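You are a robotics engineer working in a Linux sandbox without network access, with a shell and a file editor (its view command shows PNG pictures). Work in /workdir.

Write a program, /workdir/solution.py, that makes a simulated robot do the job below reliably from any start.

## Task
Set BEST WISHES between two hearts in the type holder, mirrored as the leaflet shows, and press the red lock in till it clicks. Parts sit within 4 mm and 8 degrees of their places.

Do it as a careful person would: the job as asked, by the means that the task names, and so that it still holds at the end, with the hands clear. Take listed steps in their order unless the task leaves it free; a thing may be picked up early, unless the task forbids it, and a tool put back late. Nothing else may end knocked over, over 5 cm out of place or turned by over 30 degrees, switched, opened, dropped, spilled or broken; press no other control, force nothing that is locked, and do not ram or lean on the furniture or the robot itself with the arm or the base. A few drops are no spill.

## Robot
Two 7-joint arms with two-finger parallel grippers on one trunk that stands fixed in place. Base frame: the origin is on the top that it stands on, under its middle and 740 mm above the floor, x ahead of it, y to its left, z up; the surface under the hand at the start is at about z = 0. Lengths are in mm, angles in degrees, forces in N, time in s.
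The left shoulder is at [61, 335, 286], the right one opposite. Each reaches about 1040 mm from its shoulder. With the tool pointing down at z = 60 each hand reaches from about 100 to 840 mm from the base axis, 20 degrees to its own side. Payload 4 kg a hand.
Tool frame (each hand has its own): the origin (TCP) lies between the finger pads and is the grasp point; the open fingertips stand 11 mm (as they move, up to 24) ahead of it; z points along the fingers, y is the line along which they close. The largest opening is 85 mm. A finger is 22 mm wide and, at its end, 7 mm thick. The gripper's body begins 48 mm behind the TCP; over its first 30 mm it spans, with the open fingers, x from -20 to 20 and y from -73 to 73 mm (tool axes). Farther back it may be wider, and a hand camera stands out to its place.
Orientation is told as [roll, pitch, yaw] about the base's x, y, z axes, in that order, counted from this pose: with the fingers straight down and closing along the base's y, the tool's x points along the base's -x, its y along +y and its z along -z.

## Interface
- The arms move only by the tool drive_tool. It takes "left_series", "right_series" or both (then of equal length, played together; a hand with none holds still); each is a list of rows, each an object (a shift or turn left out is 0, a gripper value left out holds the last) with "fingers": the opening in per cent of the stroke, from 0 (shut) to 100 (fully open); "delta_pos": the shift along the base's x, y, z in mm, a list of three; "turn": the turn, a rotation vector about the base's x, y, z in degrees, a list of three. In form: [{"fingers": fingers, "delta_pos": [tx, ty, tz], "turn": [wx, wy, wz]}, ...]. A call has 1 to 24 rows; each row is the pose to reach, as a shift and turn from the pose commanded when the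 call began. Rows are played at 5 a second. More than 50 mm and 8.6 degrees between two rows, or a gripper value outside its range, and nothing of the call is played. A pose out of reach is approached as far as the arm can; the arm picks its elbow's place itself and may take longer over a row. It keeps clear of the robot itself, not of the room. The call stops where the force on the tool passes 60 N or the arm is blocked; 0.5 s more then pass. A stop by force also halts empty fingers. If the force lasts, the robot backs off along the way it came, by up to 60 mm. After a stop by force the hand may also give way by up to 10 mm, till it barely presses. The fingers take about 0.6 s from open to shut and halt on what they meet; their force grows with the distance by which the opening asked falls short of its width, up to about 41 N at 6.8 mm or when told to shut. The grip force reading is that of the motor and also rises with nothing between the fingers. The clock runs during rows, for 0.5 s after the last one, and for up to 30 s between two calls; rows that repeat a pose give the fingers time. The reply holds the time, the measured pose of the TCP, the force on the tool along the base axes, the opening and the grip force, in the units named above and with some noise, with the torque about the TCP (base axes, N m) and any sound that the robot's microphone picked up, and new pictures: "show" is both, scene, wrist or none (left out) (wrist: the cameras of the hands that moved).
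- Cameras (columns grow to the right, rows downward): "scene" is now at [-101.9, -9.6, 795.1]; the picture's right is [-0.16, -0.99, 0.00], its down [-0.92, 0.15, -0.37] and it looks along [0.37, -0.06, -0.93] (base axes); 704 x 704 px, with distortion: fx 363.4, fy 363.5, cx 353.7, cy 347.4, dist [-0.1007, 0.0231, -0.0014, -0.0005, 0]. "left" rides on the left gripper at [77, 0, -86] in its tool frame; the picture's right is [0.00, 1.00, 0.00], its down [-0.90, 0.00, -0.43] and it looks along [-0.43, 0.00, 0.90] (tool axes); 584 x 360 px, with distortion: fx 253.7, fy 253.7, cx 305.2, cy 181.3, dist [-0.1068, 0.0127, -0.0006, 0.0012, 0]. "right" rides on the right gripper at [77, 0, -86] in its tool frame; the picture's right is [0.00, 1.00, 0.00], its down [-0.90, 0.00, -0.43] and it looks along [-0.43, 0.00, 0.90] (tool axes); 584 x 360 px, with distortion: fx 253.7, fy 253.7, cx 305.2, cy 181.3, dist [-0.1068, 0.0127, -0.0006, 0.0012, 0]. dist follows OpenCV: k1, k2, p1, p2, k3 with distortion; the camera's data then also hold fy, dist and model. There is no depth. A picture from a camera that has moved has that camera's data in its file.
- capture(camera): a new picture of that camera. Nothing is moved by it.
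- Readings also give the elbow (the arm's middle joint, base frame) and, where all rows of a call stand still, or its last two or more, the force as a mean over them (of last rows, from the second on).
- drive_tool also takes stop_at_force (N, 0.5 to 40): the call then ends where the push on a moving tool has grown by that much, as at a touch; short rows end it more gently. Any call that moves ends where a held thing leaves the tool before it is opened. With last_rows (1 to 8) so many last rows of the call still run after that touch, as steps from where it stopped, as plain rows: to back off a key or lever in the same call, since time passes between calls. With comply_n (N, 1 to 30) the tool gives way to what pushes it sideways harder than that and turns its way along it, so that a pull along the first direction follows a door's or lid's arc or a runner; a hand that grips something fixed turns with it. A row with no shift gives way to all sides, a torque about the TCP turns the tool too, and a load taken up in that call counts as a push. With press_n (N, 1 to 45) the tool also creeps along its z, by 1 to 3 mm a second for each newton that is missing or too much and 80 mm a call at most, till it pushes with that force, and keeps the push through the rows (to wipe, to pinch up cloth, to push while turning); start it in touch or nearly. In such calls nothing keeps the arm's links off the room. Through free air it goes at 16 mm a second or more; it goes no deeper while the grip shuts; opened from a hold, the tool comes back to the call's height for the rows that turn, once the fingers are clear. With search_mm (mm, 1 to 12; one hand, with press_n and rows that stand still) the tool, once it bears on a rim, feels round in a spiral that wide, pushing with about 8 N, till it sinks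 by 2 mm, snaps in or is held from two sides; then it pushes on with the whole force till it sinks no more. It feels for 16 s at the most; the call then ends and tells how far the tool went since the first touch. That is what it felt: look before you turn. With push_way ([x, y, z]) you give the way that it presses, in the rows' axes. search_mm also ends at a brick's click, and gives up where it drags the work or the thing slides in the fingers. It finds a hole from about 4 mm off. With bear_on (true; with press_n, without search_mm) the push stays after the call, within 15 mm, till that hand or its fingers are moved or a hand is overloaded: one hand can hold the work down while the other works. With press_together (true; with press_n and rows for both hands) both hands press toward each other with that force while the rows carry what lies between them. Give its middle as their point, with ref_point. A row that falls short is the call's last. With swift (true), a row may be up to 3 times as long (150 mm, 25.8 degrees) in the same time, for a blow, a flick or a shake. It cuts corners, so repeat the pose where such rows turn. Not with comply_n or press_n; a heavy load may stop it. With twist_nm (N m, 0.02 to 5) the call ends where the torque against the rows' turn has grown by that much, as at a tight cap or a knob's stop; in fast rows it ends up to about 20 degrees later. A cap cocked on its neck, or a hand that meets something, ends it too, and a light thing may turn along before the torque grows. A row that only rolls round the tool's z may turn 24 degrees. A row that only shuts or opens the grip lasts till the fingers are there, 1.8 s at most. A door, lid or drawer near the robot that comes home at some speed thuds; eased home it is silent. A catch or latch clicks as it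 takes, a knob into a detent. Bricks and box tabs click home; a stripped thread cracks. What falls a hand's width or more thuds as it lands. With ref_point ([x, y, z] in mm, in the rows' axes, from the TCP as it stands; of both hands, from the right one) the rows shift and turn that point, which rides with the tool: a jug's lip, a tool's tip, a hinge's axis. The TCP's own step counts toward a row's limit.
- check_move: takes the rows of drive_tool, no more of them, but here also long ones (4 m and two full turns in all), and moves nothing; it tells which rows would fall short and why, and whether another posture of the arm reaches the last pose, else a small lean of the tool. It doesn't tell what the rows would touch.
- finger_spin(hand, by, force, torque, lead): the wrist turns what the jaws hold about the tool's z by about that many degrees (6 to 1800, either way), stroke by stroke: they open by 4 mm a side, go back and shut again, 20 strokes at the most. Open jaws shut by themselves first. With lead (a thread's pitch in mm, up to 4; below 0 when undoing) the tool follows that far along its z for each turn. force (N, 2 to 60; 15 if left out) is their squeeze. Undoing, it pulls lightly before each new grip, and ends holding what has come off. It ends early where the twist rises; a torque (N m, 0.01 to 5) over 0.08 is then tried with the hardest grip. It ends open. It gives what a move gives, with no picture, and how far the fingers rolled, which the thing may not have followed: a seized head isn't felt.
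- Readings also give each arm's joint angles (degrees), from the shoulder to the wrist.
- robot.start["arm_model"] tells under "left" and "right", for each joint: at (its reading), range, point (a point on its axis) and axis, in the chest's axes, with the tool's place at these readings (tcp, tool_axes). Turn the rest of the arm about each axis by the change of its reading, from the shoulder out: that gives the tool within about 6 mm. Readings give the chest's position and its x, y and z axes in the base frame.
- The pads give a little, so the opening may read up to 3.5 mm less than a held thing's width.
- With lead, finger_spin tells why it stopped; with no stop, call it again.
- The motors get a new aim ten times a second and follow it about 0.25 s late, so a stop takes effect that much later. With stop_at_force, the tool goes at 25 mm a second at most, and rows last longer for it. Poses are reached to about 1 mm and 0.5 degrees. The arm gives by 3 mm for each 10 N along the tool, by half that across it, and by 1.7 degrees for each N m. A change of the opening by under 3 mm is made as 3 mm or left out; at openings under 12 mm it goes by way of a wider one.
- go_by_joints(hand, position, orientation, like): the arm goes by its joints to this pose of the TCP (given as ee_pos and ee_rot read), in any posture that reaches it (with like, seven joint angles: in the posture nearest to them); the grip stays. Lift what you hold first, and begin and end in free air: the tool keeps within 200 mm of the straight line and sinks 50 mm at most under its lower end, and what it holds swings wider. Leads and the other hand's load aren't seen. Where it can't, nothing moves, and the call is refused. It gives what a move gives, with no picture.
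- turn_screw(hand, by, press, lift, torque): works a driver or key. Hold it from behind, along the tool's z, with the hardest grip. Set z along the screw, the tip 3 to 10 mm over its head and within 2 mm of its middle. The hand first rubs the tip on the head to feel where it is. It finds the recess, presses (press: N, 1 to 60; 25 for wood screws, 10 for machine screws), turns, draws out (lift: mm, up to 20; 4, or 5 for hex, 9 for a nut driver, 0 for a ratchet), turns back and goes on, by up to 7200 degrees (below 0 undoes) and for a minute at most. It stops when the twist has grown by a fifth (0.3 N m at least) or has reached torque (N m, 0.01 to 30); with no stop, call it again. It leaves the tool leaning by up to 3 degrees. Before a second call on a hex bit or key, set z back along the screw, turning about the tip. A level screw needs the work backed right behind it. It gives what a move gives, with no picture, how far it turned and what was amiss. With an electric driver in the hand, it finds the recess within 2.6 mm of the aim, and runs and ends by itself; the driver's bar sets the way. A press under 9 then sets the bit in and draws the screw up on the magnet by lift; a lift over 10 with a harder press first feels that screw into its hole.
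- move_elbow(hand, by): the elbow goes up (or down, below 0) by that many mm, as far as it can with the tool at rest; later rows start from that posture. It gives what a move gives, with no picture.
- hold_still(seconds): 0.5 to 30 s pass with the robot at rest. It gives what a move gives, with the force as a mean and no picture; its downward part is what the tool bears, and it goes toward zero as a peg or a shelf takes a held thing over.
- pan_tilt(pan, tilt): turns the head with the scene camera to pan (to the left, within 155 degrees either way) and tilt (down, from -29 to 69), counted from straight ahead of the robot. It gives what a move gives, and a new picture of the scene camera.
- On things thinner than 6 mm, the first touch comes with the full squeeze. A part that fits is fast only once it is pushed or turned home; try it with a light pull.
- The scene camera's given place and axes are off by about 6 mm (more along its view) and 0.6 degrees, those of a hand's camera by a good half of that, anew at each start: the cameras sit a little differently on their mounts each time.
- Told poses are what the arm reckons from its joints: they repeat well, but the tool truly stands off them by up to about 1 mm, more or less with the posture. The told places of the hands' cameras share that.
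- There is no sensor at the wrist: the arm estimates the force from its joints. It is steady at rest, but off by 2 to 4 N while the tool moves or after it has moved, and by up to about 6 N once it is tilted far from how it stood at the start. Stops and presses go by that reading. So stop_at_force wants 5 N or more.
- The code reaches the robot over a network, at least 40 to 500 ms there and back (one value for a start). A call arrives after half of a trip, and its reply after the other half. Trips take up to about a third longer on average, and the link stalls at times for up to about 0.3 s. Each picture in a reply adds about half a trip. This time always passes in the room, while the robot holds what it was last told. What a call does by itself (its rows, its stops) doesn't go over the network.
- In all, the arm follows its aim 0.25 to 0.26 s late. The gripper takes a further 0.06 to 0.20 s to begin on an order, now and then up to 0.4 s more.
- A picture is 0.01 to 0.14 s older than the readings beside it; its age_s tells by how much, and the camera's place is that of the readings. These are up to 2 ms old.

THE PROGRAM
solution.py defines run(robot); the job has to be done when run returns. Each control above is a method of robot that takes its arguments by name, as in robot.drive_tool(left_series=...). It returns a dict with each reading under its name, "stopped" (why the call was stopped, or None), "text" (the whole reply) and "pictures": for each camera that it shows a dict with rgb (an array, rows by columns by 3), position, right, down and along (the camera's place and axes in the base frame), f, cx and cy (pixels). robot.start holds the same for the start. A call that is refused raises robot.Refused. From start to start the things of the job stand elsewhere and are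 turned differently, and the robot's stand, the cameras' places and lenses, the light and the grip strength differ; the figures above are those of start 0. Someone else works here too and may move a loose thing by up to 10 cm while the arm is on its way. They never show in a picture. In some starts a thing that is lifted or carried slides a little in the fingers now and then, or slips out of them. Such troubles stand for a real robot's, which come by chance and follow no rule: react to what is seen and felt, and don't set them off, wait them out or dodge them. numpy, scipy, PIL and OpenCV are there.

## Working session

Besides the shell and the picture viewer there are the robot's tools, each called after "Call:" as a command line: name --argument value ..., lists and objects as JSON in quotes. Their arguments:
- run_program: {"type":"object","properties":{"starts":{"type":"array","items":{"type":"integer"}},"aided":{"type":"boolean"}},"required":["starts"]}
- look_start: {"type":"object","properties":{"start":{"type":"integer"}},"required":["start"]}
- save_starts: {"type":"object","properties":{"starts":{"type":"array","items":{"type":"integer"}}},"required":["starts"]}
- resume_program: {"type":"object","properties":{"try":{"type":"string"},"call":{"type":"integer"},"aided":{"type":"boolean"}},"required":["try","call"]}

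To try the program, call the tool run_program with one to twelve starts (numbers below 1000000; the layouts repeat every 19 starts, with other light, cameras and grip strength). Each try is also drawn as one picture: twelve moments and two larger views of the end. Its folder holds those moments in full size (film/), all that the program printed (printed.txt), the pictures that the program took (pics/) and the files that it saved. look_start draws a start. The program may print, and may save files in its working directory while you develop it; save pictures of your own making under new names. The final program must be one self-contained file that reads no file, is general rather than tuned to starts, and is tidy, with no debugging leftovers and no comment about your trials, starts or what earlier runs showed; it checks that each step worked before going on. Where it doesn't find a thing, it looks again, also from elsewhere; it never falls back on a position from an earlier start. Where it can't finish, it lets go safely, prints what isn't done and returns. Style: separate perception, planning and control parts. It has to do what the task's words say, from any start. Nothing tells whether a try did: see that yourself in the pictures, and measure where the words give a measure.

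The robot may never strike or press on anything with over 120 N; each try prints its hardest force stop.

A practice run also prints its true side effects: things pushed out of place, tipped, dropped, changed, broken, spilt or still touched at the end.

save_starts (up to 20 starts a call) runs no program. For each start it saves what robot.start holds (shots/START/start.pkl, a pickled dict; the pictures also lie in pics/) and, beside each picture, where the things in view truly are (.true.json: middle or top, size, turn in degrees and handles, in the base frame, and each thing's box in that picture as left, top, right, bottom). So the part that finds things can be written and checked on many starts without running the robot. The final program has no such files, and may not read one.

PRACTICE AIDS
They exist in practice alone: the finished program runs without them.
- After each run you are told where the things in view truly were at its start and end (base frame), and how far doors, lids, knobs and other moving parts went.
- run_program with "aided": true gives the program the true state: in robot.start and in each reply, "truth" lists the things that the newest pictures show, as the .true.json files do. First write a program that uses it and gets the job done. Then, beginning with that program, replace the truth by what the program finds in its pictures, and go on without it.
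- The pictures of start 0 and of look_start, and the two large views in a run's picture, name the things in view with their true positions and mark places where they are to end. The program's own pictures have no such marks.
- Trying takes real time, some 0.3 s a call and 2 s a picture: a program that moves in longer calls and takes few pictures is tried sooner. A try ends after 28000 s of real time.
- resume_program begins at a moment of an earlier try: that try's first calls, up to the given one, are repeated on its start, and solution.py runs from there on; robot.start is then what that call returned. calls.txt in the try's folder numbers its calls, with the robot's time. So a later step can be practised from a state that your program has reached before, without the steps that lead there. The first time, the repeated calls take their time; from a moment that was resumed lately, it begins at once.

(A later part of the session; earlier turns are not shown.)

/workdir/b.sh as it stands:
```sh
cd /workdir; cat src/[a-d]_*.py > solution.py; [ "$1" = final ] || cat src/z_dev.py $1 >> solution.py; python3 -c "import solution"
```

```bash
cd /workdir && cat src/b_perception.py
```

```text
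# ======================================================================================
# Perception
# ======================================================================================

SURE, LIKELY = 0.9, 0.8     # the correlations from which a shape counts as found, and as seen again
ON_PLANE = (0, 1, 5)        # the freedoms of a thing that rests on something: x, y and yaw


def camera_pose(picture):
    u, _, vt = np.linalg.svd(np.array([picture[k] for k in ("right", "down", "along")], float).T)
    pose = shift(*picture["position"])
    pose[:3, :3] = u @ vt
    return pose


class View:
    """A picture with its camera. mount is how the camera truly sits against its told pose."""

    def __init__(self, picture, mount=None):
        self.told = camera_pose(picture)
        self.pose = self.told if mount is None else self.told @ mount
        self.focal = np.array([picture["f"], picture.get("fy", picture["f"])])
        self.middle = np.array([picture["cx"], picture["cy"]])
        self.dist = picture.get("dist", np.zeros(5))
        self.rgb = np.asarray(picture["rgb"], np.float32)
        red, green, blue = cv2.split(self.rgb)
        self.gold = green - blue
        self.chroma = np.dstack([red - green, green - blue]) / (red + green + blue + 40)[..., None]
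        self.clear = np.zeros(self.gold.shape, np.uint8)
        self.clear[3:-3, 3:-3] = 1

    def project(self, points):
        local = (np.asarray(points, float) - self.pose[:3, 3]) @ self.pose[:3, :3]
        depth = np.maximum(local[..., 2], 0.4 * np.hypot(local[..., 0], local[..., 1]) + 1e-6)
        x, y = local[..., 0] / depth, local[..., 1] / depth
        k1, k2, p1, p2, k3 = self.dist
        r2 = x * x + y * y
        gain = 1 + r2 * (k1 + r2 * (k2 + r2 * k3))
        bent = np.stack([x * gain + 2 * p1 * x * y + p2 * (r2 + 2 * x * x),
                         y * gain + p1 * (r2 + 2 * y * y) + 2 * p2 * x * y], -1)
        return bent * self.focal + self.middle

    def point_at(self, pixel, height):
        """The point at this height that a pixel shows."""
        bent = ((pixel - self.middle) / self.focal).reshape(1, 1, 2)
        ray = self.pose[:3, :3] @ np.append(cv2.undistortPoints(bent, np.eye(3), np.array(self.dist)), 1)
        return self.pose[:3, 3] + ray * (height - self.pose[2, 3]) / min(ray[2], -0.01)

    def cover(self, blocks, margin):
        """The pixels that blocks cover, with a margin of some pixels."""
        covered = np.zeros_like(self.clear)
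        for body in blocks:
            points = apply(body, lattice(*[np.linspace(-1, 1, 5)] * 3))
            hull = cv2.convexHull(np.round(self.project(points)).astype(np.int32))
            cv2.fillConvexPoly(covered, hull, 1)
            cv2.polylines(covered, [hull], True, 1, 2 * margin + 1)
        return covered > 0

    def without(self, blocks):
        """This view, with what the blocks hide marked as not to be used."""
        view = copy(self)
        view.clear = self.clear * ~self.cover(blocks, 2)
        return view

    def shows(self, points):
        return sample(self.clear, self.project(points)[None], cv2.INTER_NEAREST)[0] > 0


def sample(image, pixels, how=cv2.INTER_LINEAR):
    return cv2.remap(image, pixels.astype(np.float32), None, how, borderMode=cv2.BORDER_REPLICATE)


def sample_finely(image, pixels):
    return map_coordinates(image, [pixels[..., 1], pixels[..., 0]], float, order=1, mode="nearest")


def standardised(values):
    centred = values.ravel() - values.mean()
    return centred / (np.linalg.norm(centred) + 1e-9)


def varied(pose, freedoms, values):
    six = np.zeros(6)
    six[list(freedoms)] = values[:len(freedoms)]
    return pose @ twist(six)


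# ---- coarse search -------------------------------------------------------------------

def search(view, image, templates, centre, reach, step, yaws, least):
    """Look for level patterns in the plane through centre.

    Gives (score, name, pose) of each match that correlates by least or more, the best first.
    """
    grid = plane_grid(reach, reach, step)
    pixels_per_step = step * view.focal[0] / (view.pose[2, 3] - centre[2])
    image = cv2.GaussianBlur(image, (0, 0), 0.4 * pixels_per_step)
    matches = []
    for yaw in yaws:
        frame = level(*centre, yaw)
        top_view = sample(image, view.project(apply(frame, grid)))
        for name, template in templates.items():
            scores = cv2.matchTemplate(top_view, template, cv2.TM_CCOEFF_NORMED)
            peaks = (scores >= least) & (scores < 0.999) & (scores == cv2.dilate(scores, np.ones((9, 9))))
            for row, column in zip(*np.nonzero(peaks)):
                point = grid[row + template.shape[0] // 2, column + template.shape[1] // 2]
                matches.append((float(scores[row, column]), name, frame @ shift(*point)))
    matches.sort(key=lambda match: -match[0])
    return [match for match in matches if view.shows([match[2][:3, 3]])[0]]


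def painted(half_x, half_y, step, patches):
    """A template of chroma: coloured rectangles on the table's pink."""
    grid = plane_grid(half_x, half_y, step)
    template = np.tile(np.float32([0.12, 0.01]), grid.shape[:2] + (1,))
    for rectangle, chroma in patches:
        cover = expit(-outside_rectangle(rectangle, grid) / (0.4 * step))[..., None]
        template += cover * (np.float32(chroma) - template)
    return template


def spot_holder(view, near, reach, count=0):
    """The rough pose of the holder with count pieces in it, or None."""
    line = (SLOT[1] - sum(WIDTH[kind] for kind in LINE[:count]), SLOT[1], -13, 13)
    template = painted(128, 38, 2.5, [(HOLDER_TOP, (-0.01, -0.02)), (LABEL, (0.06, 0.17)),
                                      (RED_MARK, (0.35, 0.0)), (line, (0.07, 0.09))])
    matches = search(view, view.chroma, {"holder": template}, (*near, RIM_Z), reach, 2.5,
                     range(0, 360, 3), 0.6)
    return matches[0][2] @ shift(z=-RIM_Z) if matches else None


def spot_cases(view, near, reach, step=4.0, yaws=range(-180, 0, 4)):
    """The poses of the type cases, good to about a step."""
    template = painted(137, 95, step, [(CASE, (0.14, 0.12)), (FELT, (-0.06, 0.04))])
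    muted = np.minimum(view.chroma, np.float32([0.15, 0.1]))
    cases = []
    for _, _, pose in search(view, muted, {"case": template}, (*near, FELT_Z + 2), reach, step, yaws, 0.7):
        if all(distance(pose, case) > 130 for case in cases):
            cases.append(pose @ shift(z=-pose[2, 3]))
    return cases[:2]


def spot_leaflet(view, near, reach):
    """The rough pose of the middle of the leaflet's foot, with y to its back, or None."""
    sheet = (-LEAFLET_HALF_WIDTH, LEAFLET_HALF_WIDTH, 0, 100)
    template = painted(LEAFLET_HALF_WIDTH + 70, 45, 4, [(sheet, (0.04, 0.06))])
    matches = search(view, view.chroma, {"leaflet": template}, (*near, 0), reach, 4,
                     range(-150, -29, 2), 0.55)
    return matches[0][2] if matches else None


# ---- the holder's edges --------------------------------------------------------------

@lru_cache(None)
def holder_edges():
    """Points on the edges of the holder's top, their directions, their outward normals and
    the way in which the colour changes outward."""
    rows = []
    for (x0, x1, y0, y1), colour, ends_only in (
            (HOLDER_TOP, (1, -1, 0), False), (LABEL, (-0.5, -0.5, 1), False),
            (RED_MARK, (-1, 1, 0), False), (SLOT, (0.33, 0.33, 0.33), True)):
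        for y in np.arange(y0 + 1.5, y1 - 1, 1.0):
            rows += [[(x, y, RIM_Z), (0, 1, 0), (out, 0, 0), colour] for x, out in ((x0, -1), (x1, 1))]
        for x in () if ends_only else np.arange(x0 + 1.5, x1 - 1, 1.5):
            rows += [[(x, y, RIM_Z), (1, 0, 0), (0, out, 0), colour] for y, out in ((y0, -1), (y1, 1))]
    return np.array(rows, float).transpose(1, 0, 2)


class EdgeMatch:
    """Where a view shows the holder's edges, within reach pixels of where a pose puts them."""

    def __init__(self, view, pose, reach):
        edges = holder_edges()
        points, directions, outward, colours = edges[:, view.shows(apply(pose, edges[0]))]
        self.view, self.expected = view, len(points)
        self.points, self.pixels, self.normals = points, np.zeros((0, 2)), np.zeros((0, 2))
        if not self.expected:
            return
        pixels = view.project(apply(pose, points))
        normals = (view.project(apply(pose, points + 0.1 * directions)) - pixels)[:, ::-1] * (1, -1)
        eye = apply(inverse(pose), view.pose[:3, 3])
        wall_shows = (((eye - points) * outward).sum(1) > 10) & (outside_rectangle(HOLDER_TOP, points) > -0.1)
        colours = np.where(wall_shows[:, None], (0.2, -0.5, -0.5), colours)
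        outward = view.project(apply(pose, points + 0.1 * outward)) - pixels
        normals *= (np.sign((normals * outward).sum(1)) / np.linalg.norm(normals, axis=1))[:, None]
        steps = np.arange(-reach - 1, reach + 1.01, 0.25)
        strips = sample(view.rgb, pixels[:, None] + steps[:, None] * normals[:, None], cv2.INTER_CUBIC)
        rise = ((strips[:, 8:] - strips[:, :-8]) * colours[:, None]).sum(2)
        peak = rise[:, 1:-1].argmax(1) + 1
        before, top, after = (rise[np.arange(len(peak)), peak + k] for k in (-1, 0, 1))
        found = (top > 10) & (top > before) & (top > after)
        offsets = steps[peak + 4] + 0.125 * (before - after) / np.minimum(before - 2 * top + after, -1e-6)
        self.points, self.normals = points[found], normals[found]
        self.pixels = (pixels + offsets[:, None] * normals)[found]

    def errors(self, pose):
        return ((self.view.project(apply(pose, self.points)) - self.pixels) * self.normals).sum(1)

    def confirms(self, pose):
        """Whether most edges lie where the pose puts them, enough to fix it along the slot too."""
        good = np.abs(self.errors(pose)) < 1.0
        fixing = good & (np.abs(self.errors(pose @ shift(x=5))) > 1.5)
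        return good.sum() > max(50, 0.55 * self.expected) and fixing.sum() >= 7


def fit_holder(view, guess, reaches=(6, 3, 2)):
    """The holder's exact pose near a guess, or None if its edges are not there."""
    pose = guess
    for reach in reaches:
        match = EdgeMatch(view, pose, reach)
        fit = least_squares(lambda v: np.r_[match.errors(varied(pose, ON_PLANE, v)), 0.02 * v],
                            np.zeros(3), loss="soft_l1", f_scale=0.3)
        pose = varied(pose, ON_PLANE, fit.x)
    return pose if match.confirms(pose) else None


def fit_mount(views, guess):
    """Find how a hand's camera truly sits from several views of the resting holder.

    Gives the mount and the holder's pose, or None if the views do not agree.
    """
    def errors(values):
        for view in views:
            view.pose = view.told @ twist(values[3:])
        holder = varied(guess, ON_PLANE, values)
        return np.concatenate([match.errors(holder) for match in matches]
                              + [values[3:6] * 0.05, values[6:] * 0.5])

    values = np.zeros(9)
    for reach in (16, 10, 6, 3, 2):
        matches = [EdgeMatch(view, varied(guess, ON_PLANE, values), reach) for view in views]
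        values = least_squares(errors, values, loss="soft_l1", f_scale=0.3).x
        errors(values)
    holder = varied(guess, ON_PLANE, values)
    return (twist(values[3:]), holder) if all(match.confirms(holder) for match in matches) else None


# ---- the pieces ----------------------------------------------------------------------

@lru_cache(None)
def top_pattern(kind, step):
    """Points of a piece's top and how far each lies outside the part that stands out in colour."""
    if kind in (SPACE, LOCK):
        x, y = (WIDTH[kind] / 2, BODY_DEPTH / 2) if kind == SPACE else (CAP_WIDTH / 2, CAP_DEPTH / 2)
        grid = plane_grid(x + 3, y + 3, step)
        return grid, outside_rectangle((-x, x, -y, y), grid)
    grid = plane_grid(WIDTH[kind] / 2, BODY_DEPTH / 2 - 1, step)
    return grid, outside_relief(kind, grid)


def fit_pattern(view, pattern, pose, freedoms):
    """Fit a flat golden pattern to a view. Gives its pose and its correlation."""
    points, outside = pattern

    def errors(values):
        seen = sample_finely(view.gold, view.project(apply(varied(pose, freedoms, values), points)))
        model = expit((values[-2] - outside) / (0.35 * np.exp(values[-1])))
        return np.r_[standardised(seen) - standardised(model), 0.003 * values[:-2],
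                     0.2 * values[-2], 0.05 * values[-1]]

    fit = least_squares(errors, np.zeros(len(freedoms) + 2), max_nfev=30, ftol=1e-4)
    return varied(pose, freedoms, fit.x), 1 - fit.cost


@lru_cache(None)
def cap_points():
    """Points on the rounded corners of the lock's cap."""
    x, y = CAP_WIDTH / 2 - CAP_RADIUS, CAP_DEPTH / 2 - CAP_RADIUS
    ways = lattice((0, 0.5, 1), (0, 0.5, 1), (0, 0.5, 1))[1:]
    ways *= CAP_RADIUS / np.linalg.norm(ways, axis=1)[:, None]
    centres = lattice((-x, x), (-y, y), (BODY_HEIGHT + CAP_RADIUS, LOCK_HEIGHT - CAP_RADIUS))
    return np.concatenate([c + ways * s for c, s in zip(centres, lattice((-1, 1), (-1, 1), (-1, 1)))])


def outside_hull(corners, pixels):
    """How far pixels lie outside the convex hull of corners; below 0 inside it."""
    hull = corners[cv2.convexHull(corners.astype(np.float32), returnPoints=False)[:, 0]]
    normals = (np.roll(hull, -1, 0) - hull)[:, ::-1] * (1, -1)
    normals /= np.linalg.norm(normals, axis=1)[:, None] + 1e-12
    return (pixels @ normals.T - (hull * normals).sum(1)).max(-1)


def pixels_around(corners, margin):
    low, high = np.floor(corners.min(0) - margin), np.ceil(corners.max(0) + margin)
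    pixels = np.mgrid[low[0]:high[0] + 1, low[1]:high[1] + 1].reshape(2, -1).T
    return pixels[outside_hull(corners, pixels) < margin]


def fit_cap(view, pose, freedoms):
    """Fit the outline of the lock's red cap to a view. Gives the lock's pose and the correlation."""
    def errors(values):
        outline = view.project(apply(varied(pose, freedoms, values), cap_points()))
        return np.r_[seen - standardised(expit(-outside_hull(outline, pixels) / 0.6)), 0.003 * values]

    for _ in range(2):
        pixels = pixels_around(view.project(apply(pose, cap_points())), 7)
        seen = standardised(np.clip(sample_finely(view.chroma[..., 0], pixels), 0.16, 0.3))
        fit = least_squares(errors, np.zeros(len(freedoms)), max_nfev=20, ftol=1e-4)
        pose = varied(pose, freedoms, fit.x)
    return pose, 1 - fit.cost


def fit_piece(view, kind, guess):
    """An upright piece near a guess, on the same level."""
    freedoms = ON_PLANE[:2] if kind == ROUND else ON_PLANE
    if kind == LOCK:
        return Piece(kind, *fit_cap(view, guess, freedoms))
    top = shift(z=height_of(kind))
    pose, score = fit_pattern(view, top_pattern(kind, 0.4), guess @ top, freedoms)
    return Piece(kind, pose @ inverse(top), score)


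def find_pieces(view, kinds, centre, reach, least=SURE):
    """The pieces of these kinds that stand upright on the level of centre, within reach of it."""
    fitted = []
    for height in {height_of(kind) for kind in kinds}:
        templates = {kind: expit(-top_pattern(kind, 0.8)[1] / 0.5).astype(np.float32)
                     for kind in kinds if height_of(kind) == height}
        image = view.chroma[..., 0].copy() if LOCK in templates else view.gold
        tried = {kind: [] for kind in templates}
        for _, kind, pose in search(view, image, templates, np.add(centre, (0, 0, height)), reach + 14,
                                    0.8, range(0, 360, 10), 0.7):
            period = 180 if kind in TWO_WAY else 360
            if len(tried[kind]) < 10 and not any(
                    distance(pose, other) < 6 and abs(wrap(yaw_of(pose) - yaw_of(other), period)) < 35
                    for other in tried[kind]):
                tried[kind].append(pose)
                fitted.append(fit_piece(view, kind, pose @ shift(z=-height)))
    pieces = []
    for piece in sorted(fitted, key=lambda piece: -piece.score):
        if piece.score >= least and all(distance(piece.pose, other.pose) > 9 for other in pieces):
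            pieces.append(replace(piece, read=True))
    return pieces


def squared_to(frame, piece):
    """A piece whose top looks the same turned round, taken to stand the way a frame does."""
    period = {LOCK: 90, ROUND: 1}.get(piece.kind, 180 if piece.kind in TWO_WAY else 360)
    off = yaw_of(piece.pose) - yaw_of(frame)
    return replace(piece, pose=piece.pose @ turn(z=wrap(off, period) - off))


def is_unmoved(piece, former):
    return (piece.kind == former.kind and former.read and distance(piece.pose, former.pose) < 3
            and angle(squared_to(former.pose, piece).pose, former.pose) < 8)


def stands_in_place(view, piece):
    seen = fit_piece(view, piece.kind, piece.pose)
    return seen.score >= 0.72 and distance(seen.pose, piece.pose) < 3.5 and angle(seen.pose, piece.pose) < 8


# ---- pieces that have fallen ---------------------------------------------------------

def tints(view):
    """How much yellower and how much redder than the table each pixel is."""
    red, green, blue = cv2.split(cv2.GaussianBlur(view.rgb, (0, 0), 0.8))
    yellowness, redness = (green - blue) / (green + blue + 10), (red - green) / (red + green + 10)
    table = (redness > 0.08) & (yellowness < 0.1) & (green > 50)
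    if table.sum() < 500:
        return yellowness - 0.02, redness - 0.15
    return yellowness - np.median(yellowness[table]), redness - np.median(redness[table])


def odd_spots(view, known):
    """Places where the view shows brass or red that none of the known blocks accounts for."""
    yellowness, redness = tints(view)
    unexplained = (view.clear > 0) & ~view.cover(known["pieces"], 3) & ~view.cover(known["marks"], 3)
    odd = unexplained & ((yellowness > np.where(view.cover(known["wood"], 5), 0.28, 0.13)) | (redness > 0.15))
    odd = cv2.morphologyEx(odd.astype(np.uint8), cv2.MORPH_CLOSE, np.ones((3, 3)))
    odd = cv2.morphologyEx(odd, cv2.MORPH_OPEN, np.ones((3, 3)))
    _, _, stats, middles = cv2.connectedComponentsWithStats(odd)
    return [view.point_at(middle, 15) for middle, area in zip(middles[1:], stats[1:, cv2.CC_STAT_AREA])
            if 35 < area < 4000]


def blend_weights(points):
    """The weights that make points of the unit cube from its corners."""
    return np.prod(1 + points[..., None, :] * CUBE, -1).reshape(-1, 8).astype(np.float32) / 8


SPREAD = np.linspace(-0.8, 0.8, 5)
ON_FACES = blend_weights(np.array([np.roll(lattice([1], SPREAD, SPREAD), k, 1) for k in range(3)]))
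ON_EDGES = blend_weights(np.array([np.roll(lattice(SPREAD, [y], [z]), k, 1)
                                   for k in range(3) for y, z in ((1, 1), (1, -1), (-1, 1))]))


class BoxEvidence:
    """What one view has to say for boxes of brass, steel or red plastic."""

    def __init__(self, view, known):
        self.view = view
        yellowness, redness = tints(view)
        telling = (view.clear > 0) & ~view.cover(known["pieces"], 1)
        plain = telling & ~view.cover(known["marks"], 1)
        tone = np.log(cv2.GaussianBlur(view.rgb, (0, 0), 1.0) + 8)
        self.slopes = [cv2.Sobel(tone, cv2.CV_32F, *way, scale=1 / 8) for way in ((1, 0), (0, 1))]
        self.telling = telling.astype(np.float32)
        brass = np.clip((yellowness - 0.2) / 0.08, -1, 1)
        red = np.clip((redness - 0.1) / 0.06, -1, 1)
        lettered = (np.interp(yellowness, (0.02, 0.12, 0.21, 0.31), (0, 1, 1, -1))
                    + np.clip(np.hypot(*self.slopes)[..., 1] / 0.05 - 1, -1, 1))
        looks = {"brass": brass, "red": red, "lettered": lettered, "steel": -np.maximum(brass, red).clip(0)}
        self.maps = {look: (likeness * plain).astype(np.float32) for look, likeness in looks.items()}

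    def support(self, blocks, sides, top):
        """For each block, the evidence for it and the most that there could be, in pixels."""
        eye = np.linalg.solve(blocks, np.broadcast_to(self.view.pose[:, 3:], (len(blocks), 4, 1)))[:, :3, 0]
        corners = (CUBE * np.sign(eye)[:, None]) @ blocks[:, :3, :3].swapaxes(1, 2) + blocks[:, None, :3, 3]
        corners = self.view.project(corners).astype(np.float32)
        facing = np.abs(eye) > 1

        pixels = ON_FACES @ corners
        values = sample(self.maps[sides], pixels).reshape(-1, 3, 25)
        values[:, 2] = np.where(eye[:, 2:] > 0, sample(self.maps[top], pixels[:, 50:]), values[:, 2])
        pixels = pixels.reshape(-1, 3, 25, 2)
        u, v = pixels[:, :, 4] - pixels[:, :, 0], pixels[:, :, 20] - pixels[:, :, 0]
        areas = np.abs(u[..., 0] * v[..., 1] - u[..., 1] * v[..., 0]) / 0.64 * facing

        pixels = ON_EDGES @ corners
        spans = pixels[:, 4::5] - pixels[:, ::5]
        along = np.repeat(unit(spans), 5, 1)
        slope = sample(self.slopes[0], pixels) * along[..., 1:] - sample(self.slopes[1], pixels) * along[..., :1]
        slope = np.linalg.norm(slope, axis=-1)
        sharp = ((slope / (slope + 0.1) - 0.35) * sample(self.telling, pixels)).reshape(-1, 9, 5).mean(2)
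        first, second = np.roll(facing, -1, 1), np.roll(facing, -2, 1)
        lengths = 20 * np.linalg.norm(spans, axis=-1) * np.stack([first | second, first, second], -1).reshape(-1, 9)
        return np.array([(areas * values.mean(2)).sum(1) + (lengths * sharp).sum(1),
                         areas.sum(1) * (sides != "steel") + 0.4 * lengths.sum(1)])


def parts_of(kind):
    """A piece's blocks around the middle of its body, with the looks of their sides and tops."""
    body = np.diag([WIDTH[kind] / 2, BODY_DEPTH / 2, BODY_HEIGHT / 2, 1])
    if kind == LOCK:
        half = (LOCK_HEIGHT - BODY_HEIGHT) / 2
        cap = shift(z=BODY_HEIGHT / 2 + half) @ np.diag([CAP_WIDTH / 2 - 0.6, CAP_DEPTH / 2 - 0.6, half, 1])
        return [(body, "steel", "steel"), (cap, "red", "red")]
    if kind == SPACE:
        return [(body, "brass", "brass")]
    return [(body @ block(-1, 1, -1, 1, -1, 1.06), "brass", "lettered")]


def fit_fallen(evidence, kind, near):
    """Fit a piece, lying any way near a point, to several views: from each of a cube's 24 turns,
    try poses at random around the best so far, ever more closely."""
    def support(poses):
        return sum(view.support(poses @ part, sides, top) for view in evidence for part, sides, top in parts_of(kind))

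    random = np.random.default_rng(0)
    best = np.array([level(*near, yaw) @ axes for yaw in (0, 45) for axes in CUBE_TURNS])
    for scale, keep in zip(np.geomspace(8, 0.12, 30), np.linspace(54, -10, 30)):
        count = max(60, 400 // len(best))
        tried = np.repeat(best, count, 0)
        noise = random.normal(size=(len(tried), 6)) * scale * (1, 1, 0.8, 2, 2, 4)
        noise[:, 3:5] *= random.random((len(tried), 1)) < (0.2 if scale > 5 else 0.7)
        noise[::count] = 0
        tried[:, :3, 3] += noise[:, :3]
        tried[:, :3, :3] = Rotation.from_rotvec(noise[:, 3:], degrees=True).as_matrix() @ tried[:, :3, :3]
        tried[1:25] = best[0] @ np.array(CUBE_TURNS)
        scores = support(tried)[0].reshape(len(best), count)
        best = tried.reshape(len(best), count, 4, 4)[np.arange(len(best)), scores.argmax(1)]
        best = best[np.argsort(-scores.max(1))[:max(round(keep), 2)]]
    found, most = support(best[:1])[:, 0]
    return found, Piece(kind, best[0] @ shift(z=-BODY_HEIGHT / 2), found / most)


def settled(piece, supports):
    """A piece that lies nearly flat, laid flat on the block under it."""
    axis = max(piece.pose[:3, :3].T, key=lambda axis: abs(axis[2]))
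    lean = np.degrees(np.cross(axis, (0, 0, np.sign(axis[2]))))
    if np.linalg.norm(lean) > 6:
        return piece
    flat = replace(piece, pose=shift(*piece.middle) @ turn(*lean) @ shift(*-piece.middle) @ piece.pose)
    steps = [apply(support, CUBE)[:, 2].max() - flat.lowest
             for support in supports if gap_between([flat.body], [support]) < 3]
    step = min((step for step in steps if abs(step) < 3.5), key=abs, default=0)
    return replace(flat, pose=shift(z=step) @ flat.pose)


def find_fallen(views, kinds, near, known, supports):
    """The piece that lies near a point, or None. The first view is from above.

    It is taken for the one of kinds whose size fits best, unless its top can be read.
    """
    evidence = [BoxEvidence(view, known) for view in views]
    _, piece = max((fit_fallen(evidence, kind, near) for kind in kinds), key=lambda fit: fit[0])
    if piece.score < (0.2 if piece.kind == LOCK else 0.45):
        return None
    piece = settled(piece, supports)
    if piece.kind == SPACE:
        piece = max(map(piece.look_alike, range(4)), key=lambda twin: twin.pose[2, 2])
    if not piece.upright:
        return piece
    kinds = [kind for kind in WIDTH if height_of(kind) == height_of(piece.kind)]
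    read = [other for other in find_pieces(views[0], kinds, piece.pose[:3, 3], 6, LIKELY)
            if distance(other.pose, piece.pose) < 4]
    return squared_to(piece.pose, read[0]) if read else piece
```

```bash
cd /workdir && sh b.sh && cat lg.sh && ls runs | tail -20
```

```text
# usage: lg.sh run pattern [tail]
grep -v ^truth /workdir/runs/$1/log.txt | sed 's/  */ /g; s/\[ /[/g; s/ \]/]/g' | grep -E "$2" | tail -${3:-20} | cut -c1-${4:-260}
011_start3
011_start5
011_start8
012_start15
012_start8
013_start0
013_start2
013_start5
013_start8
014_start0
015_start11
015_start14
015_start17
015_start2
015_start4
015_start6
016_start11
016_start2
016_start4
016_start6
```

Call:
run_program --starts '[1,4,9,12]' --aided true

```text
start 1: the program ran to its end; ended at 733 s after 402 calls; force stops 0; side effects: none; picture: runs/017_start1/film.png
truly, at the start (base frame, mm): type holder middle [412.0, -74.0, 11.0], turned -99.0 degrees; heart type middle [403.0, -318.0, 18.0], turned -94.0 degrees; letter b type middle [210.0, 236.0, 18.0], turned -98.0 degrees; letter e type middle [391.0, -421.0, 18.0], turned -97.0 degrees; letter s type middle [207.0, 184.0, 18.0], turned -89.0 degrees; letter t type middle [397.0, -369.0, 18.0], turned -99.0 degrees; word space middle [214.0, 288.0, 16.0], turned -91.0 degrees; letter w type middle [263.0, 128.0, 18.0], turned -98.0 degrees; letter i type middle [325.0, -466.0, 18.0], turned -97.0 degrees; letter s type middle [274.0, 284.0, 18.0], turned -89.0 degrees; letter h type middle [337.0, -362.0, 18.0], turned -99.0 degrees; letter e type middle [267.0, 180.0, 18.0], turned -91.0 degrees; letter s type middle [343.0, -311.0, 18.0], turned -101.0 degrees; heart type middle [203.0, 133.0, 18.0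], turned -94.0 degrees; spring lock middle [384.0, -473.0, 22.0], turned -97.0 degrees; leaflet middle [645.0, 14.0, 133.0], turned -91.0 degrees
truly, at the end (base frame, mm): type holder middle [412.0, -74.0, 11.0], turned -99.0 degrees; heart type middle [385.0, 4.0, 24.0], turned -99.0 degrees; letter b type middle [361.0, -147.0, 24.0], turned -99.0 degrees; letter e type middle [381.0, -25.0, 24.0], turned -99.0 degrees; letter s type middle [376.0, -53.0, 24.0], turned -99.0 degrees; letter t type middle [368.0, -108.0, 24.0], turned -99.0 degrees; word space middle [370.0, -95.0, 22.0], turned -99.0 degrees; letter w type middle [372.0, -78.0, 24.0], turned -99.0 degrees; letter i type middle [375.0, -64.0, 24.0], turned -99.0 degrees; letter s type middle [365.0, -122.0, 24.0], turned 81.0 degrees; letter h type middle [378.0, -38.0, 24.0], turned -99.0 degrees; letter e type middle [363.0, -134.0, 24.0], turned -99.0 degrees; letter s type middle [383.0, -12.0, 24.0], turned -99.0 degrees; heart type middle [359.0, -163.0, 24.0], turned -99.0 degrees; spring lock middle [389.0, 25.0, 28.0], turned -99.0 degrees; letter o type middle [331.0, -414.0, 18.0], turned -99.0 degrees
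[3 t=202] SLIP right hand; (put 63) The line is set and the lock has clicked.
t 733

start 4: the program ran to its end; ended at 1409 s after 713 calls; force stops 0; side effects: none; picture: runs/017_start4/film.png
truly, at the start (base frame, mm): type holder middle [349.0, -98.0, 11.0], turned -178.0 degrees; heart type middle [263.0, -320.0, 18.0], turned -50.0 degrees; letter b type middle [381.0, 197.0, 18.0], turned -73.0 degrees; letter e type middle [325.0, -404.0, 18.0], turned -53.0 degrees; letter s type middle [400.0, 148.0, 18.0], turned -64.0 degrees; letter t type middle [294.0, -362.0, 18.0], turned -55.0 degrees; word space middle [362.0, 245.0, 16.0], turned -66.0 degrees; letter w type middle [474.0, 121.0, 18.0], turned -73.0 degrees; letter i type middle [308.0, -481.0, 18.0], turned -53.0 degrees; letter s type middle [418.0, 267.0, 18.0], turned -64.0 degrees; letter h type middle [246.0, -398.0, 18.0], turned -55.0 degrees; letter e type middle [456.0, 170.0, 18.0], turned -66.0 degrees; letter s type middle [214.0, -356.0, 18.0], turned -57.0 degrees; heart type middle [418.0, 100.0, 18.0], turned -69.0 degrees; spring lock middle [356.0, -445.0, 22.0], turned -53.0 degrees; leaflet middle [667.0, -192.0, 133.0], turned -90.0 degrees
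truly, at the end (base frame, mm): type holder middle [350.0, -98.0, 11.0], turned -178.0 degrees; heart type middle [422.0, -57.0, 24.0], turned -178.0 degrees; letter b type middle [269.0, -63.0, 24.0], turned -178.0 degrees; letter e type middle [282.0, -63.0, 24.0], turned -178.0 degrees; letter s type middle [294.0, -62.0, 24.0], turned -178.0 degrees; letter t type middle [309.0, -62.0, 24.0], turned -178.0 degrees; word space middle [322.0, -61.0, 22.0], turned 2.0 degrees; letter w type middle [338.0, -60.0, 24.0], turned -178.0 degrees; letter i type middle [353.0, -60.0, 24.0], turned -178.0 degrees; letter s type middle [364.0, -59.0, 24.0], turned -178.0 degrees; letter h type middle [378.0, -59.0, 24.0], turned 2.0 degrees; letter e type middle [393.0, -58.0, 24.0], turned -178.0 degrees; letter s type middle [406.0, -58.0, 24.0], turned -178.0 degrees; heart type middle [252.0, -63.0, 24.0], turned -178.0 degrees; spring lock middle [443.0, -57.0, 28.0], turned -178.0 degrees; letter o type middle [277.0, -440.0, 18.0], turned -55.0 degrees
[2 t=183] the E did not find the slot's rim; (put 0) (put 15) [4 t=460] SLIP right hand; [5 t=576] the word space did not find the slot's rim; (put 0) [6 t=726] SLIP right hand; (put 63) [7 t=936] the W is not seen in its place; (put 15) The line is set and the lock has clicked.
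t 1409

start 9: the program ran to its end; ended at 1424 s after 607 calls; force stops 0; side effects: none; picture: runs/017_start9/film.png
truly, at the start (base frame, mm): type holder middle [332.0, 31.0, 11.0], turned 1.0 degrees; heart type middle [350.0, -162.0, 18.0], turned -68.0 degrees; letter b type middle [210.0, 293.0, 18.0], turned -68.0 degrees; letter e type middle [384.0, -261.0, 18.0], turned -71.0 degrees; letter s type middle [233.0, 246.0, 18.0], turned -59.0 degrees; letter t type middle [367.0, -211.0, 18.0], turned -73.0 degrees; word space middle [187.0, 340.0, 16.0], turned -61.0 degrees; letter w type middle [310.0, 227.0, 18.0], turned -68.0 degrees; letter i type middle [344.0, -329.0, 18.0], turned -71.0 degrees; letter s type middle [240.0, 366.0, 18.0], turned -59.0 degrees; letter h type middle [310.0, -231.0, 18.0], turned -73.0 degrees; letter e type middle [287.0, 273.0, 18.0], turned -61.0 degrees; letter s type middle [294.0, -182.0, 18.0], turned -75.0 degrees; heart type middle [256.0, 200.0, 18.0], turned -64.0 degrees; spring lock middle [401.0, -310.0, 22.0], turned -71.0 degrees; leaflet middle [609.0, -41.0, 133.0], turned -93.0 degrees
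truly, at the end (base frame, mm): type holder middle [332.0, 31.0, 11.0], turned 1.0 degrees; heart type middle [260.0, -8.0, 24.0], turned 1.0 degrees; letter b type middle [412.0, -6.0, 24.0], turned 1.0 degrees; letter e type middle [289.0, -8.0, 24.0], turned 1.0 degrees; letter s type middle [387.0, -6.0, 24.0], turned 1.0 degrees; letter t type middle [373.0, -6.0, 24.0], turned 1.0 degrees; word space middle [360.0, -7.0, 22.0], turned 1.0 degrees; letter w type middle [344.0, -7.0, 24.0], turned 1.0 degrees; letter i type middle [329.0, -8.0, 24.0], turned 1.0 degrees; letter s type middle [276.0, -8.0, 24.0], turned -179.0 degrees; letter h type middle [303.0, -8.0, 24.0], turned 1.0 degrees; letter e type middle [399.0, -6.0, 24.0], turned 1.0 degrees; letter s type middle [318.0, -7.0, 24.0], turned 1.0 degrees; heart type middle [429.0, -5.0, 24.0], turned 1.0 degrees; spring lock middle [238.0, -9.0, 28.0], turned -179.0 degrees; letter a type middle [264.0, 320.0, 18.0], turned -59.0 degrees
[5 t=338] the word space is not where it was; (put 15) [13 t=897] the lock did not go down to its place; (put 0) [13 t=1058] the lock did not go down to its place; (put 0) (put 0) (misjudged 21 19.9) [14 t=1350] the lock is not seen in its place; The line is set and the lock has clicked.
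t 1423

start 12: the program ran to its end; ended at 1621 s after 849 calls; force stops 0; side effects: none; picture: runs/017_start12/film.png
truly, at the start (base frame, mm): type holder middle [348.0, -63.0, 11.0], turned 178.0 degrees; heart type middle [334.0, -259.0, 18.0], turned -73.0 degrees; letter b type middle [277.0, 229.0, 18.0], turned -60.0 degrees; letter e type middle [360.0, -360.0, 18.0], turned -76.0 degrees; letter s type middle [306.0, 186.0, 18.0], turned -51.0 degrees; letter t type middle [347.0, -310.0, 18.0], turned -78.0 degrees; word space middle [249.0, 272.0, 16.0], turned -53.0 degrees; letter w type middle [385.0, 176.0, 18.0], turned -60.0 degrees; letter i type middle [315.0, -425.0, 18.0], turned -76.0 degrees; letter s type middle [298.0, 306.0, 18.0], turned -51.0 degrees; letter h type middle [289.0, -325.0, 18.0], turned -78.0 degrees; letter e type middle [356.0, 219.0, 18.0], turned -53.0 degrees; letter s type middle [276.0, -274.0, 18.0], turned -80.0 degrees; heart type middle [335.0, 143.0, 18.0], turned -56.0 degrees; spring lock middle [373.0, -410.0, 22.0], turned -76.0 degrees; type case middle [325.0, -342.0, 6.0], turned -76.0 degrees
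truly, at the end (base frame, mm): type holder middle [348.0, -64.0, 11.0], turned 178.0 degrees; heart type middle [421.0, -29.0, 24.0], turned 178.0 degrees; letter b type middle [270.0, -23.0, 24.0], turned 178.0 degrees; letter e type middle [393.0, -28.0, 24.0], turned 178.0 degrees; letter s type middle [364.0, -27.0, 24.0], turned 178.0 degrees; letter t type middle [310.0, -25.0, 24.0], turned 178.0 degrees; word space middle [323.0, -25.0, 22.0], turned 178.0 degrees; letter w type middle [339.0, -26.0, 24.0], turned 178.0 degrees; letter i type middle [353.0, -26.0, 24.0], turned 178.0 degrees; letter s type middle [296.0, -24.0, 24.0], turned 178.0 degrees; letter h type middle [379.0, -27.0, 24.0], turned 178.0 degrees; letter e type middle [283.0, -24.0, 24.0], turned 178.0 degrees; letter s type middle [405.0, -28.0, 24.0], turned -2.0 degrees; heart type middle [254.0, -22.0, 24.0], turned 178.0 degrees; spring lock middle [444.0, -30.0, 28.0], turned 178.0 degrees; letter o type middle [302.0, -375.0, 18.0], turned -78.0 degrees
[6 t=312] SLIP right hand; [7 t=413] the W is not seen in its place; [11 t=604] the S is not where it was; [14 t=761] the lock is not seen in its place; (misjudged 20 20.7) (put 15) [13 t=958] the lock did not go down to its place; (put 0) (put 0) [14 t=1156] the lock is not seen in its place; [13 t=1254] the lock did not go down to its place; (put 0) [13 t=1338] the lock is not where it was; (misjudged 20 20.7) (put 15) [14 t=1538] the lock is not seen in its place; The line is set and the lock has clicked.
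t 1621
```

```bash
cd /workdir && grep -n TROUBLE runs/017_start12/log.txt runs/017_start9/log.txt runs/017_start4/log.txt; f(){ sed -n "$2" runs/$1/log.txt | sed 's/  */ /g; s/\[ /[/g; s/ \]/]/g' | cut -c1-270; }; n=$(grep -n "TROUBLE 14" runs/017_start12/log.txt | head -1 | cut -d: -f1); f 017_start12 "$((n-24)),$((n+32))p"
```

```text
runs/017_start12/log.txt:178:TROUBLE 6 a piece slipped out of the right hand
runs/017_start12/log.txt:232:TROUBLE 7 the W is not seen in its place
runs/017_start12/log.txt:345:TROUBLE 11 the S is not where it was
runs/017_start12/log.txt:441:TROUBLE 14 the lock is not seen in its place
runs/017_start12/log.txt:552:TROUBLE 13 the lock did not go down to its place
runs/017_start12/log.txt:664:TROUBLE 14 the lock is not seen in its place
runs/017_start12/log.txt:723:TROUBLE 13 the lock did not go down to its place
runs/017_start12/log.txt:769:TROUBLE 13 the lock is not where it was
runs/017_start12/log.txt:879:TROUBLE 14 the lock is not seen in its place
runs/017_start9/log.txt:155:TROUBLE 5 the word space is not where it was
runs/017_start9/log.txt:419:TROUBLE 13 the lock did not go down to its place
runs/017_start9/log.txt:483:TROUBLE 13 the lock did not go down to its place
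runs/017_start9/log.txt:604:TROUBLE 14 the lock is not seen in its place
runs/017_start4/log.txt:102:TROUBLE 2 the E did not find the slot's rim
runs/017_start4/log.txt:240:TROUBLE 4 a piece slipped out of the right hand
runs/017_start4/log.txt:308:TROUBLE 5 the word space did not find the slot's rim
runs/017_start4/log.txt:382:TROUBLE 6 a piece slipped out of the right hand
runs/017_start4/log.txt:478:TROUBLE 7 the W is not seen in its place
 729.6 r arrive<move<rise 6 [425.5 -29.6 74.5 177.7] err [-0.15 0.22 0.] F [-2.4 2. -0.8] w 30.0 j [35 39 -7 99 6 42 -46] 
 look right insert<try_to_set<set_next 103
 piece stands_in_place heart 0.96 d [-0.47 0.01 0.] [0. 0. -1.12] inH [-74.45 0.01 12. -1.12]
STEP done set_next 13
 734.9 r arrive<travel<pick 22 [371.7 -407.5 78.5 -75.8] err [-0.21 0.43 -0.5] F [-0.3 2.7 1.5] w 36.0 j [-43 31 -39 127 36 34 81] 
 look right pick<try_to_set<set_next 104
 piece pick lock 0.987 d [-0.76 -0.4 0.] [0. 0. -0.82] inH [-37.4 381.65 6. 105.68]
 738.5 r feel_to<take<pick 14 [371. -407.1 39.6 -76.3] err [-0.36 0.18 -0.4] F [-0.3 0.8 3.2] w 36.0 j [-37 36 -31 129 43 26 74] {'stop_at_force': 9} 
 740.3 r set_jaws<take<pick 4 [371.1 -407.2 39.7 -76.3] err [-0.26 0.08 -0.3] F [-0.2 0.5 3.7] w 20.7 j [-37 36 -31 129 43 26 74] 
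 look right pick<try_to_set<set_next 105
 piece pick lock 0.877 d [-1.44 0.22 0.] [-0. 0. 1.52] inH [-36.9 380.36 6. 107.4]
 742.5 r arrive<move<pick 7 [371.4 -407.6 79. -76.3] err [0.04 -0.32 0.] F [-2.2 0.3 1.8] w 20.7 j [-43 31 -39 127 36 34 81] 
 749.0 r arrive<travel<insert 26 [445.7 -30.3 78.5 177.9] err [-0.08 -0.4 -0.2] F [-1.3 -0.4 1.3] w 20.7 j [33 40 -7 96 6 45 -45] 
 look right confirm_holder<insert<try_to_set 106
 holder [349.31 -26.28 0. 177.67] [-0.3 -0.16 0. -0.14]
 751.3 r feel_to<insert<try_to_set 7 [446.3 -30.3 60.2 177.9] err [0.23 -0.31 -0.5] F [0.9 -0.3 1.9] w 20.7 j [34 42 -6 96 6 43 -45] {'stop_at_force': 9} 
 look right confirm_holder<insert<try_to_set 107
 holder [349.14 -26.27 0. 177.78] [0.17 0. 0. 0.1]
 754.7 r insert<try_to_set<set_next 15 [444.2 -32.6 53.1 177.8] err [0.41 -0.41 5.21] F [0.7 -0.8 4.3] w 20.7 j [23 40 -14 104 1 30 -36] {'stop_at_force': 7} ["stopped in row 13 (right hand): the force on the tool changed by as much as was asked; the commanded pose now 
 757.9 r insert<try_to_set<set_next 13 [444.3 -29.3 47.5 177.6] err [0.89 0.41 0.89] F [2.5 0.1 2.8] w 20.7 j [35 43 -5 97 6 41 -45] {'stop_at_force': 14} 
 759.5 r set_jaws<release<insert 4 [443.2 -29.3 46.4 177.6] err [-0.21 0.41 -0.21] F [-0.8 0.6 2.] w 29.7 j [35 43 -5 97 6 40 -45] 
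 761.3 r arrive<move<rise 6 [443.4 -29.2 74.4 177.6] err [-0.01 0.51 -0.1] F [1. 1.4 -0.5] w 29.7 j [34 40 -6 96 5 44 -45] 
 look right insert<try_to_set<set_next 108
 piece stands_in_place lock 0.656 d [-0.94 0.07 0.] [0. 0. 0.39] inH [-94.56 0.07 12. 0.39]
TROUBLE 14 the lock is not seen in its place
STEP done set_next 14
 766.1 r arrive<travel<look_from 19 [320.4 13.5 140.1 87.7] err [-0.24 0.64 0.1] F [-1.8 1.8 0.4] w 69.9 j [67 28 20 104 -12 49 -133] 
 look right look_from<look_over<survey_holder 109
 767.8 r arrive<travel<look_from 4 [380.5 10.7 139.8 87.7] err [-0.09 0.17 -0.2] F [-0.9 1.7 1.5] w 69.6 j [60 32 20 97 -13 53 -127] 
 look right look_from<look_over<survey_holder 110
 spot [349.14 -26.27 0. 177.]
 holder [349.42 -26.34 0. 177.82] [-0.28 0.05 0. 0.82]
 776.4 r go_to_rest<use<look_from 31 [349.4 -490.2 340.4 -110.1] err [-0.6 -0.2 0.4] F [0.7 0.7 1.] w 69.9 j [1 2 32 98 -1 80 101] 
 JOINTS right None [-23.5, 2.9, 6.0, 97.5, -0.4, 79.6, 99.5]
 783.8 l arrive<travel<look_from 21 [283.9 202.8 139.6 -146.] err [-0.38 -0.15 -0.4] F [0.6 -0.2 2.1] w 69.9 j [8 11 -24 133 8 37 -72] 
 look left look_from<look_over<survey_case 111
 found [('A', [327.0, 263.0, 6.0, -51.0], 0.971)]
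 791.3 l go_to_rest<use<look_from 20 [350.2 490. 340.1 110.1] err [0.2 0. 0.1] F [-1.1 -1.3 0.7] w 69.9 j [-29 3 0 97 0 80 99] 
 794.6 r arrive<travel<look_from 13 [287.1 -352.8 139.7 -166.] err [-0.83 -0.31 -0.3] F [-0.2 0.8 0.3] w 69.9 j [-15 6 -9 138 1 36 19] 
 look right look_from<look_over<survey_case 112
 found [('O', [302.0, -375.0, 6.0, -80.0], 0.987)]
 piece stands_in_place word space 0.836 d [1.1 1.03 0.] [0. 0. -0.48] inH [27.17 1.03 12. -0.48]
 piece stands_in_place W 0.955 d [1.09 0.56 0.] [0. 0. -0.51] inH [11.02 0.56 12. -0.51]
 piece stands_in_place I 0.96 d [1.35 0.43 0.] [0. 0. -0.39] inH [-3.87 0.43 12. -0.39]
 piece stands_in_place S 0.951 d [1.63 0.46 0.] [0. 0. 0.17] inH [-14.74 0.46 12. 0.17]
 piece stands_in_place H 0.961 d [1.69 0.44 0.] [0. 0. -0.05] inH [-29.33 0.44 12. -0.05]
 piece stands_in_place E 0.933 d [1.93 0.44 0.] [0. 0. -0.18] inH [-43.25 0.44 12. -0.18]
 piece stands_in_place S 0.963 d [2. 0.04 0.] [0. 0. 1.] inH [-55.82 0.04 12. 1.]
 piece stands_in_place heart 0.984 d [2.33 0.31 0.] [0. 0. -1.] inH [-71.65 0.31 12. -1.]
 piece stands_in_place lock 0.915 d [4.12 0.47 0.] [0. 0. 1.21] inH [-89.5 0.47 12. 1.21]
 piece stands_in_place lock 0.881 d [3.62 0.16 0.] [0. 0. 0.61] inH [-90. 0.16 12. 0.61]
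 800.9 r arrive<travel<look_from 14 [409.7 -10.6 139.8 150.] err [-0.37 0.31 -0.2] F [-0.7 1.8 1.6] w 69.6 j [45 32 5 96 -4 52 -69] 
 look right look_from<search<take_stock 113
 odd [[442, -29]]
 804.8 r arrive<travel<look_from 15 [441.6 -30.7 66.8 88.17] err [-0.81 0.08 -0.16] F [-1.5 1.8 2.7] w 69.6 j [20 38 -6 113 -48 26 -72] 
 look right look_from<inspect<search 114
 809.5 r arrive<travel<look_from 19 [444.6 -28.7 66.7 178.24] err [-0.03 -0.01 -0.26] F [-0.6 2.6 1.] w 69.6 j [25 55 -10 72 -6 75 -31] 
```

View /workdir/runs/017_start12/film.png

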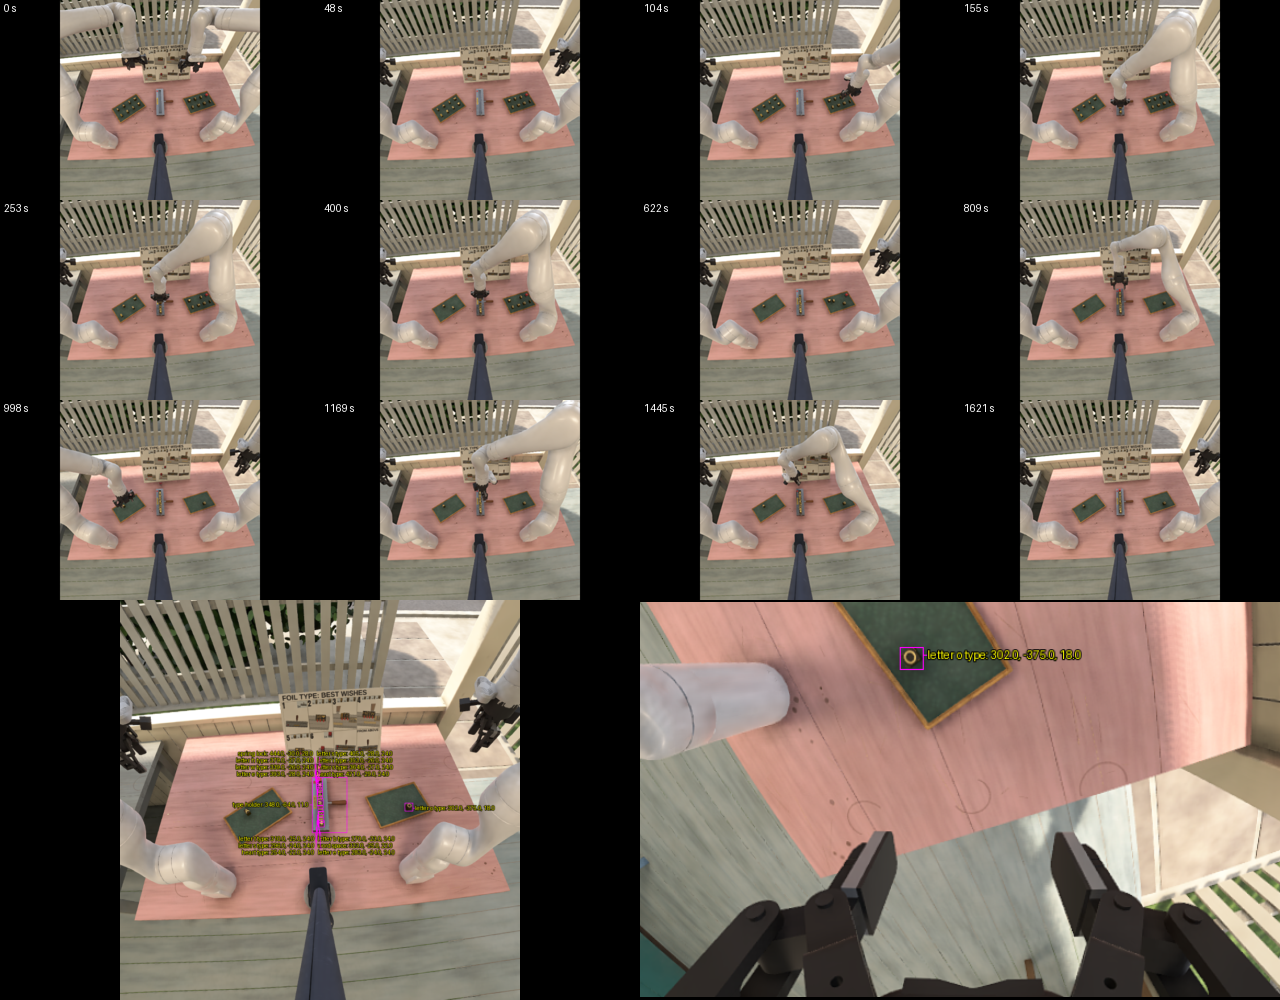

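```bash
cd /workdir && grep -E "mount|^truth" runs/017_start12/log.txt | sed 's/  */ /g'; cat tmp/last.py; python3 tmp/last.py 2 1.4 017_start12:108,109,110,105
```

```text
 mount (array([ 1.95, 2.13, -2.39]), array([0.52, 0.01, 0.42]), array([349.55, -24.59, 0. , 177.62]))
 mount (array([0.44, 4.64, 3.57]), array([ 0.1 , 0.03, -0.22]), array([349.3 , -25.89, 0. , 177.64]))
truth type holder [ 0. 38. 11. -0.] 0 [0.0, 21.0]
truth heart type [-71.73 0.47 24. -0. ] 0 [12.0, 35.0]
truth letter b type [79.38 -0.25 24. -0. ] 0 [12.0, 35.0]
truth letter e type [-43.72 0.45 24. -0. ] 0 [12.0, 35.0]
truth letter s type [-14.7 0.46 24. -0. ] 0 [12.0, 35.0]
truth letter t type [39.34 0.35 24. -0. ] 0 [12.0, 35.0]
truth word space [26.35 -0.1 22. -0. ] 0 [12.0, 32.0]
truth letter w type [10.32 0.34 24. -0. ] 0 [12.0, 35.0]
truth letter i type [-3.67 -0.15 24. -0. ] 0 [12.0, 35.0]
truth letter s type [53.36 -0.16 24. -0. ] 0 [12.0, 35.0]
truth letter h type [-29.69 -0.06 24. -0. ] 0 [12.0, 35.0]
truth letter e type [66.36 0.29 24. -0. ] 0 [12.0, 35.0]
truth letter s type [ -55.71 0.03 24. -180. ] 0 [12.0, 35.0]
truth heart type [95.41 -0.69 24. -0. ] 0 [12.0, 35.0]
truth spring lock [-94.75 0.67 28. -0. ] 0 [12.0, 44.0]
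truth letter o type [ 35.12 350.42 18. 104. ] 0 [6.0, 29.0]
from h import *
# usage: last.py cols scale run:n,n ...   (n = running number of the capture, from 1; below 0 from the end)
I=[]
for a in sys.argv[3:]:
    r,i=a.split(':'); fs=[f for f in pics(r) if not f.split('/')[-1].startswith('000')]
    for j in map(int,i.split(',')):
        f=fs[j if j<0 else j-1]
        a=cv2.imread(f)[...,::-1]; a=a[::-1,::-1] if 'scene' not in f else a[120:480,60:644]
        I.append(cv2.resize(a.copy(),None,fx=float(sys.argv[2]),fy=float(sys.argv[2]),interpolation=cv2.INTER_CUBIC))
save('tmp/a.png',grid(I,int(sys.argv[1])))
```

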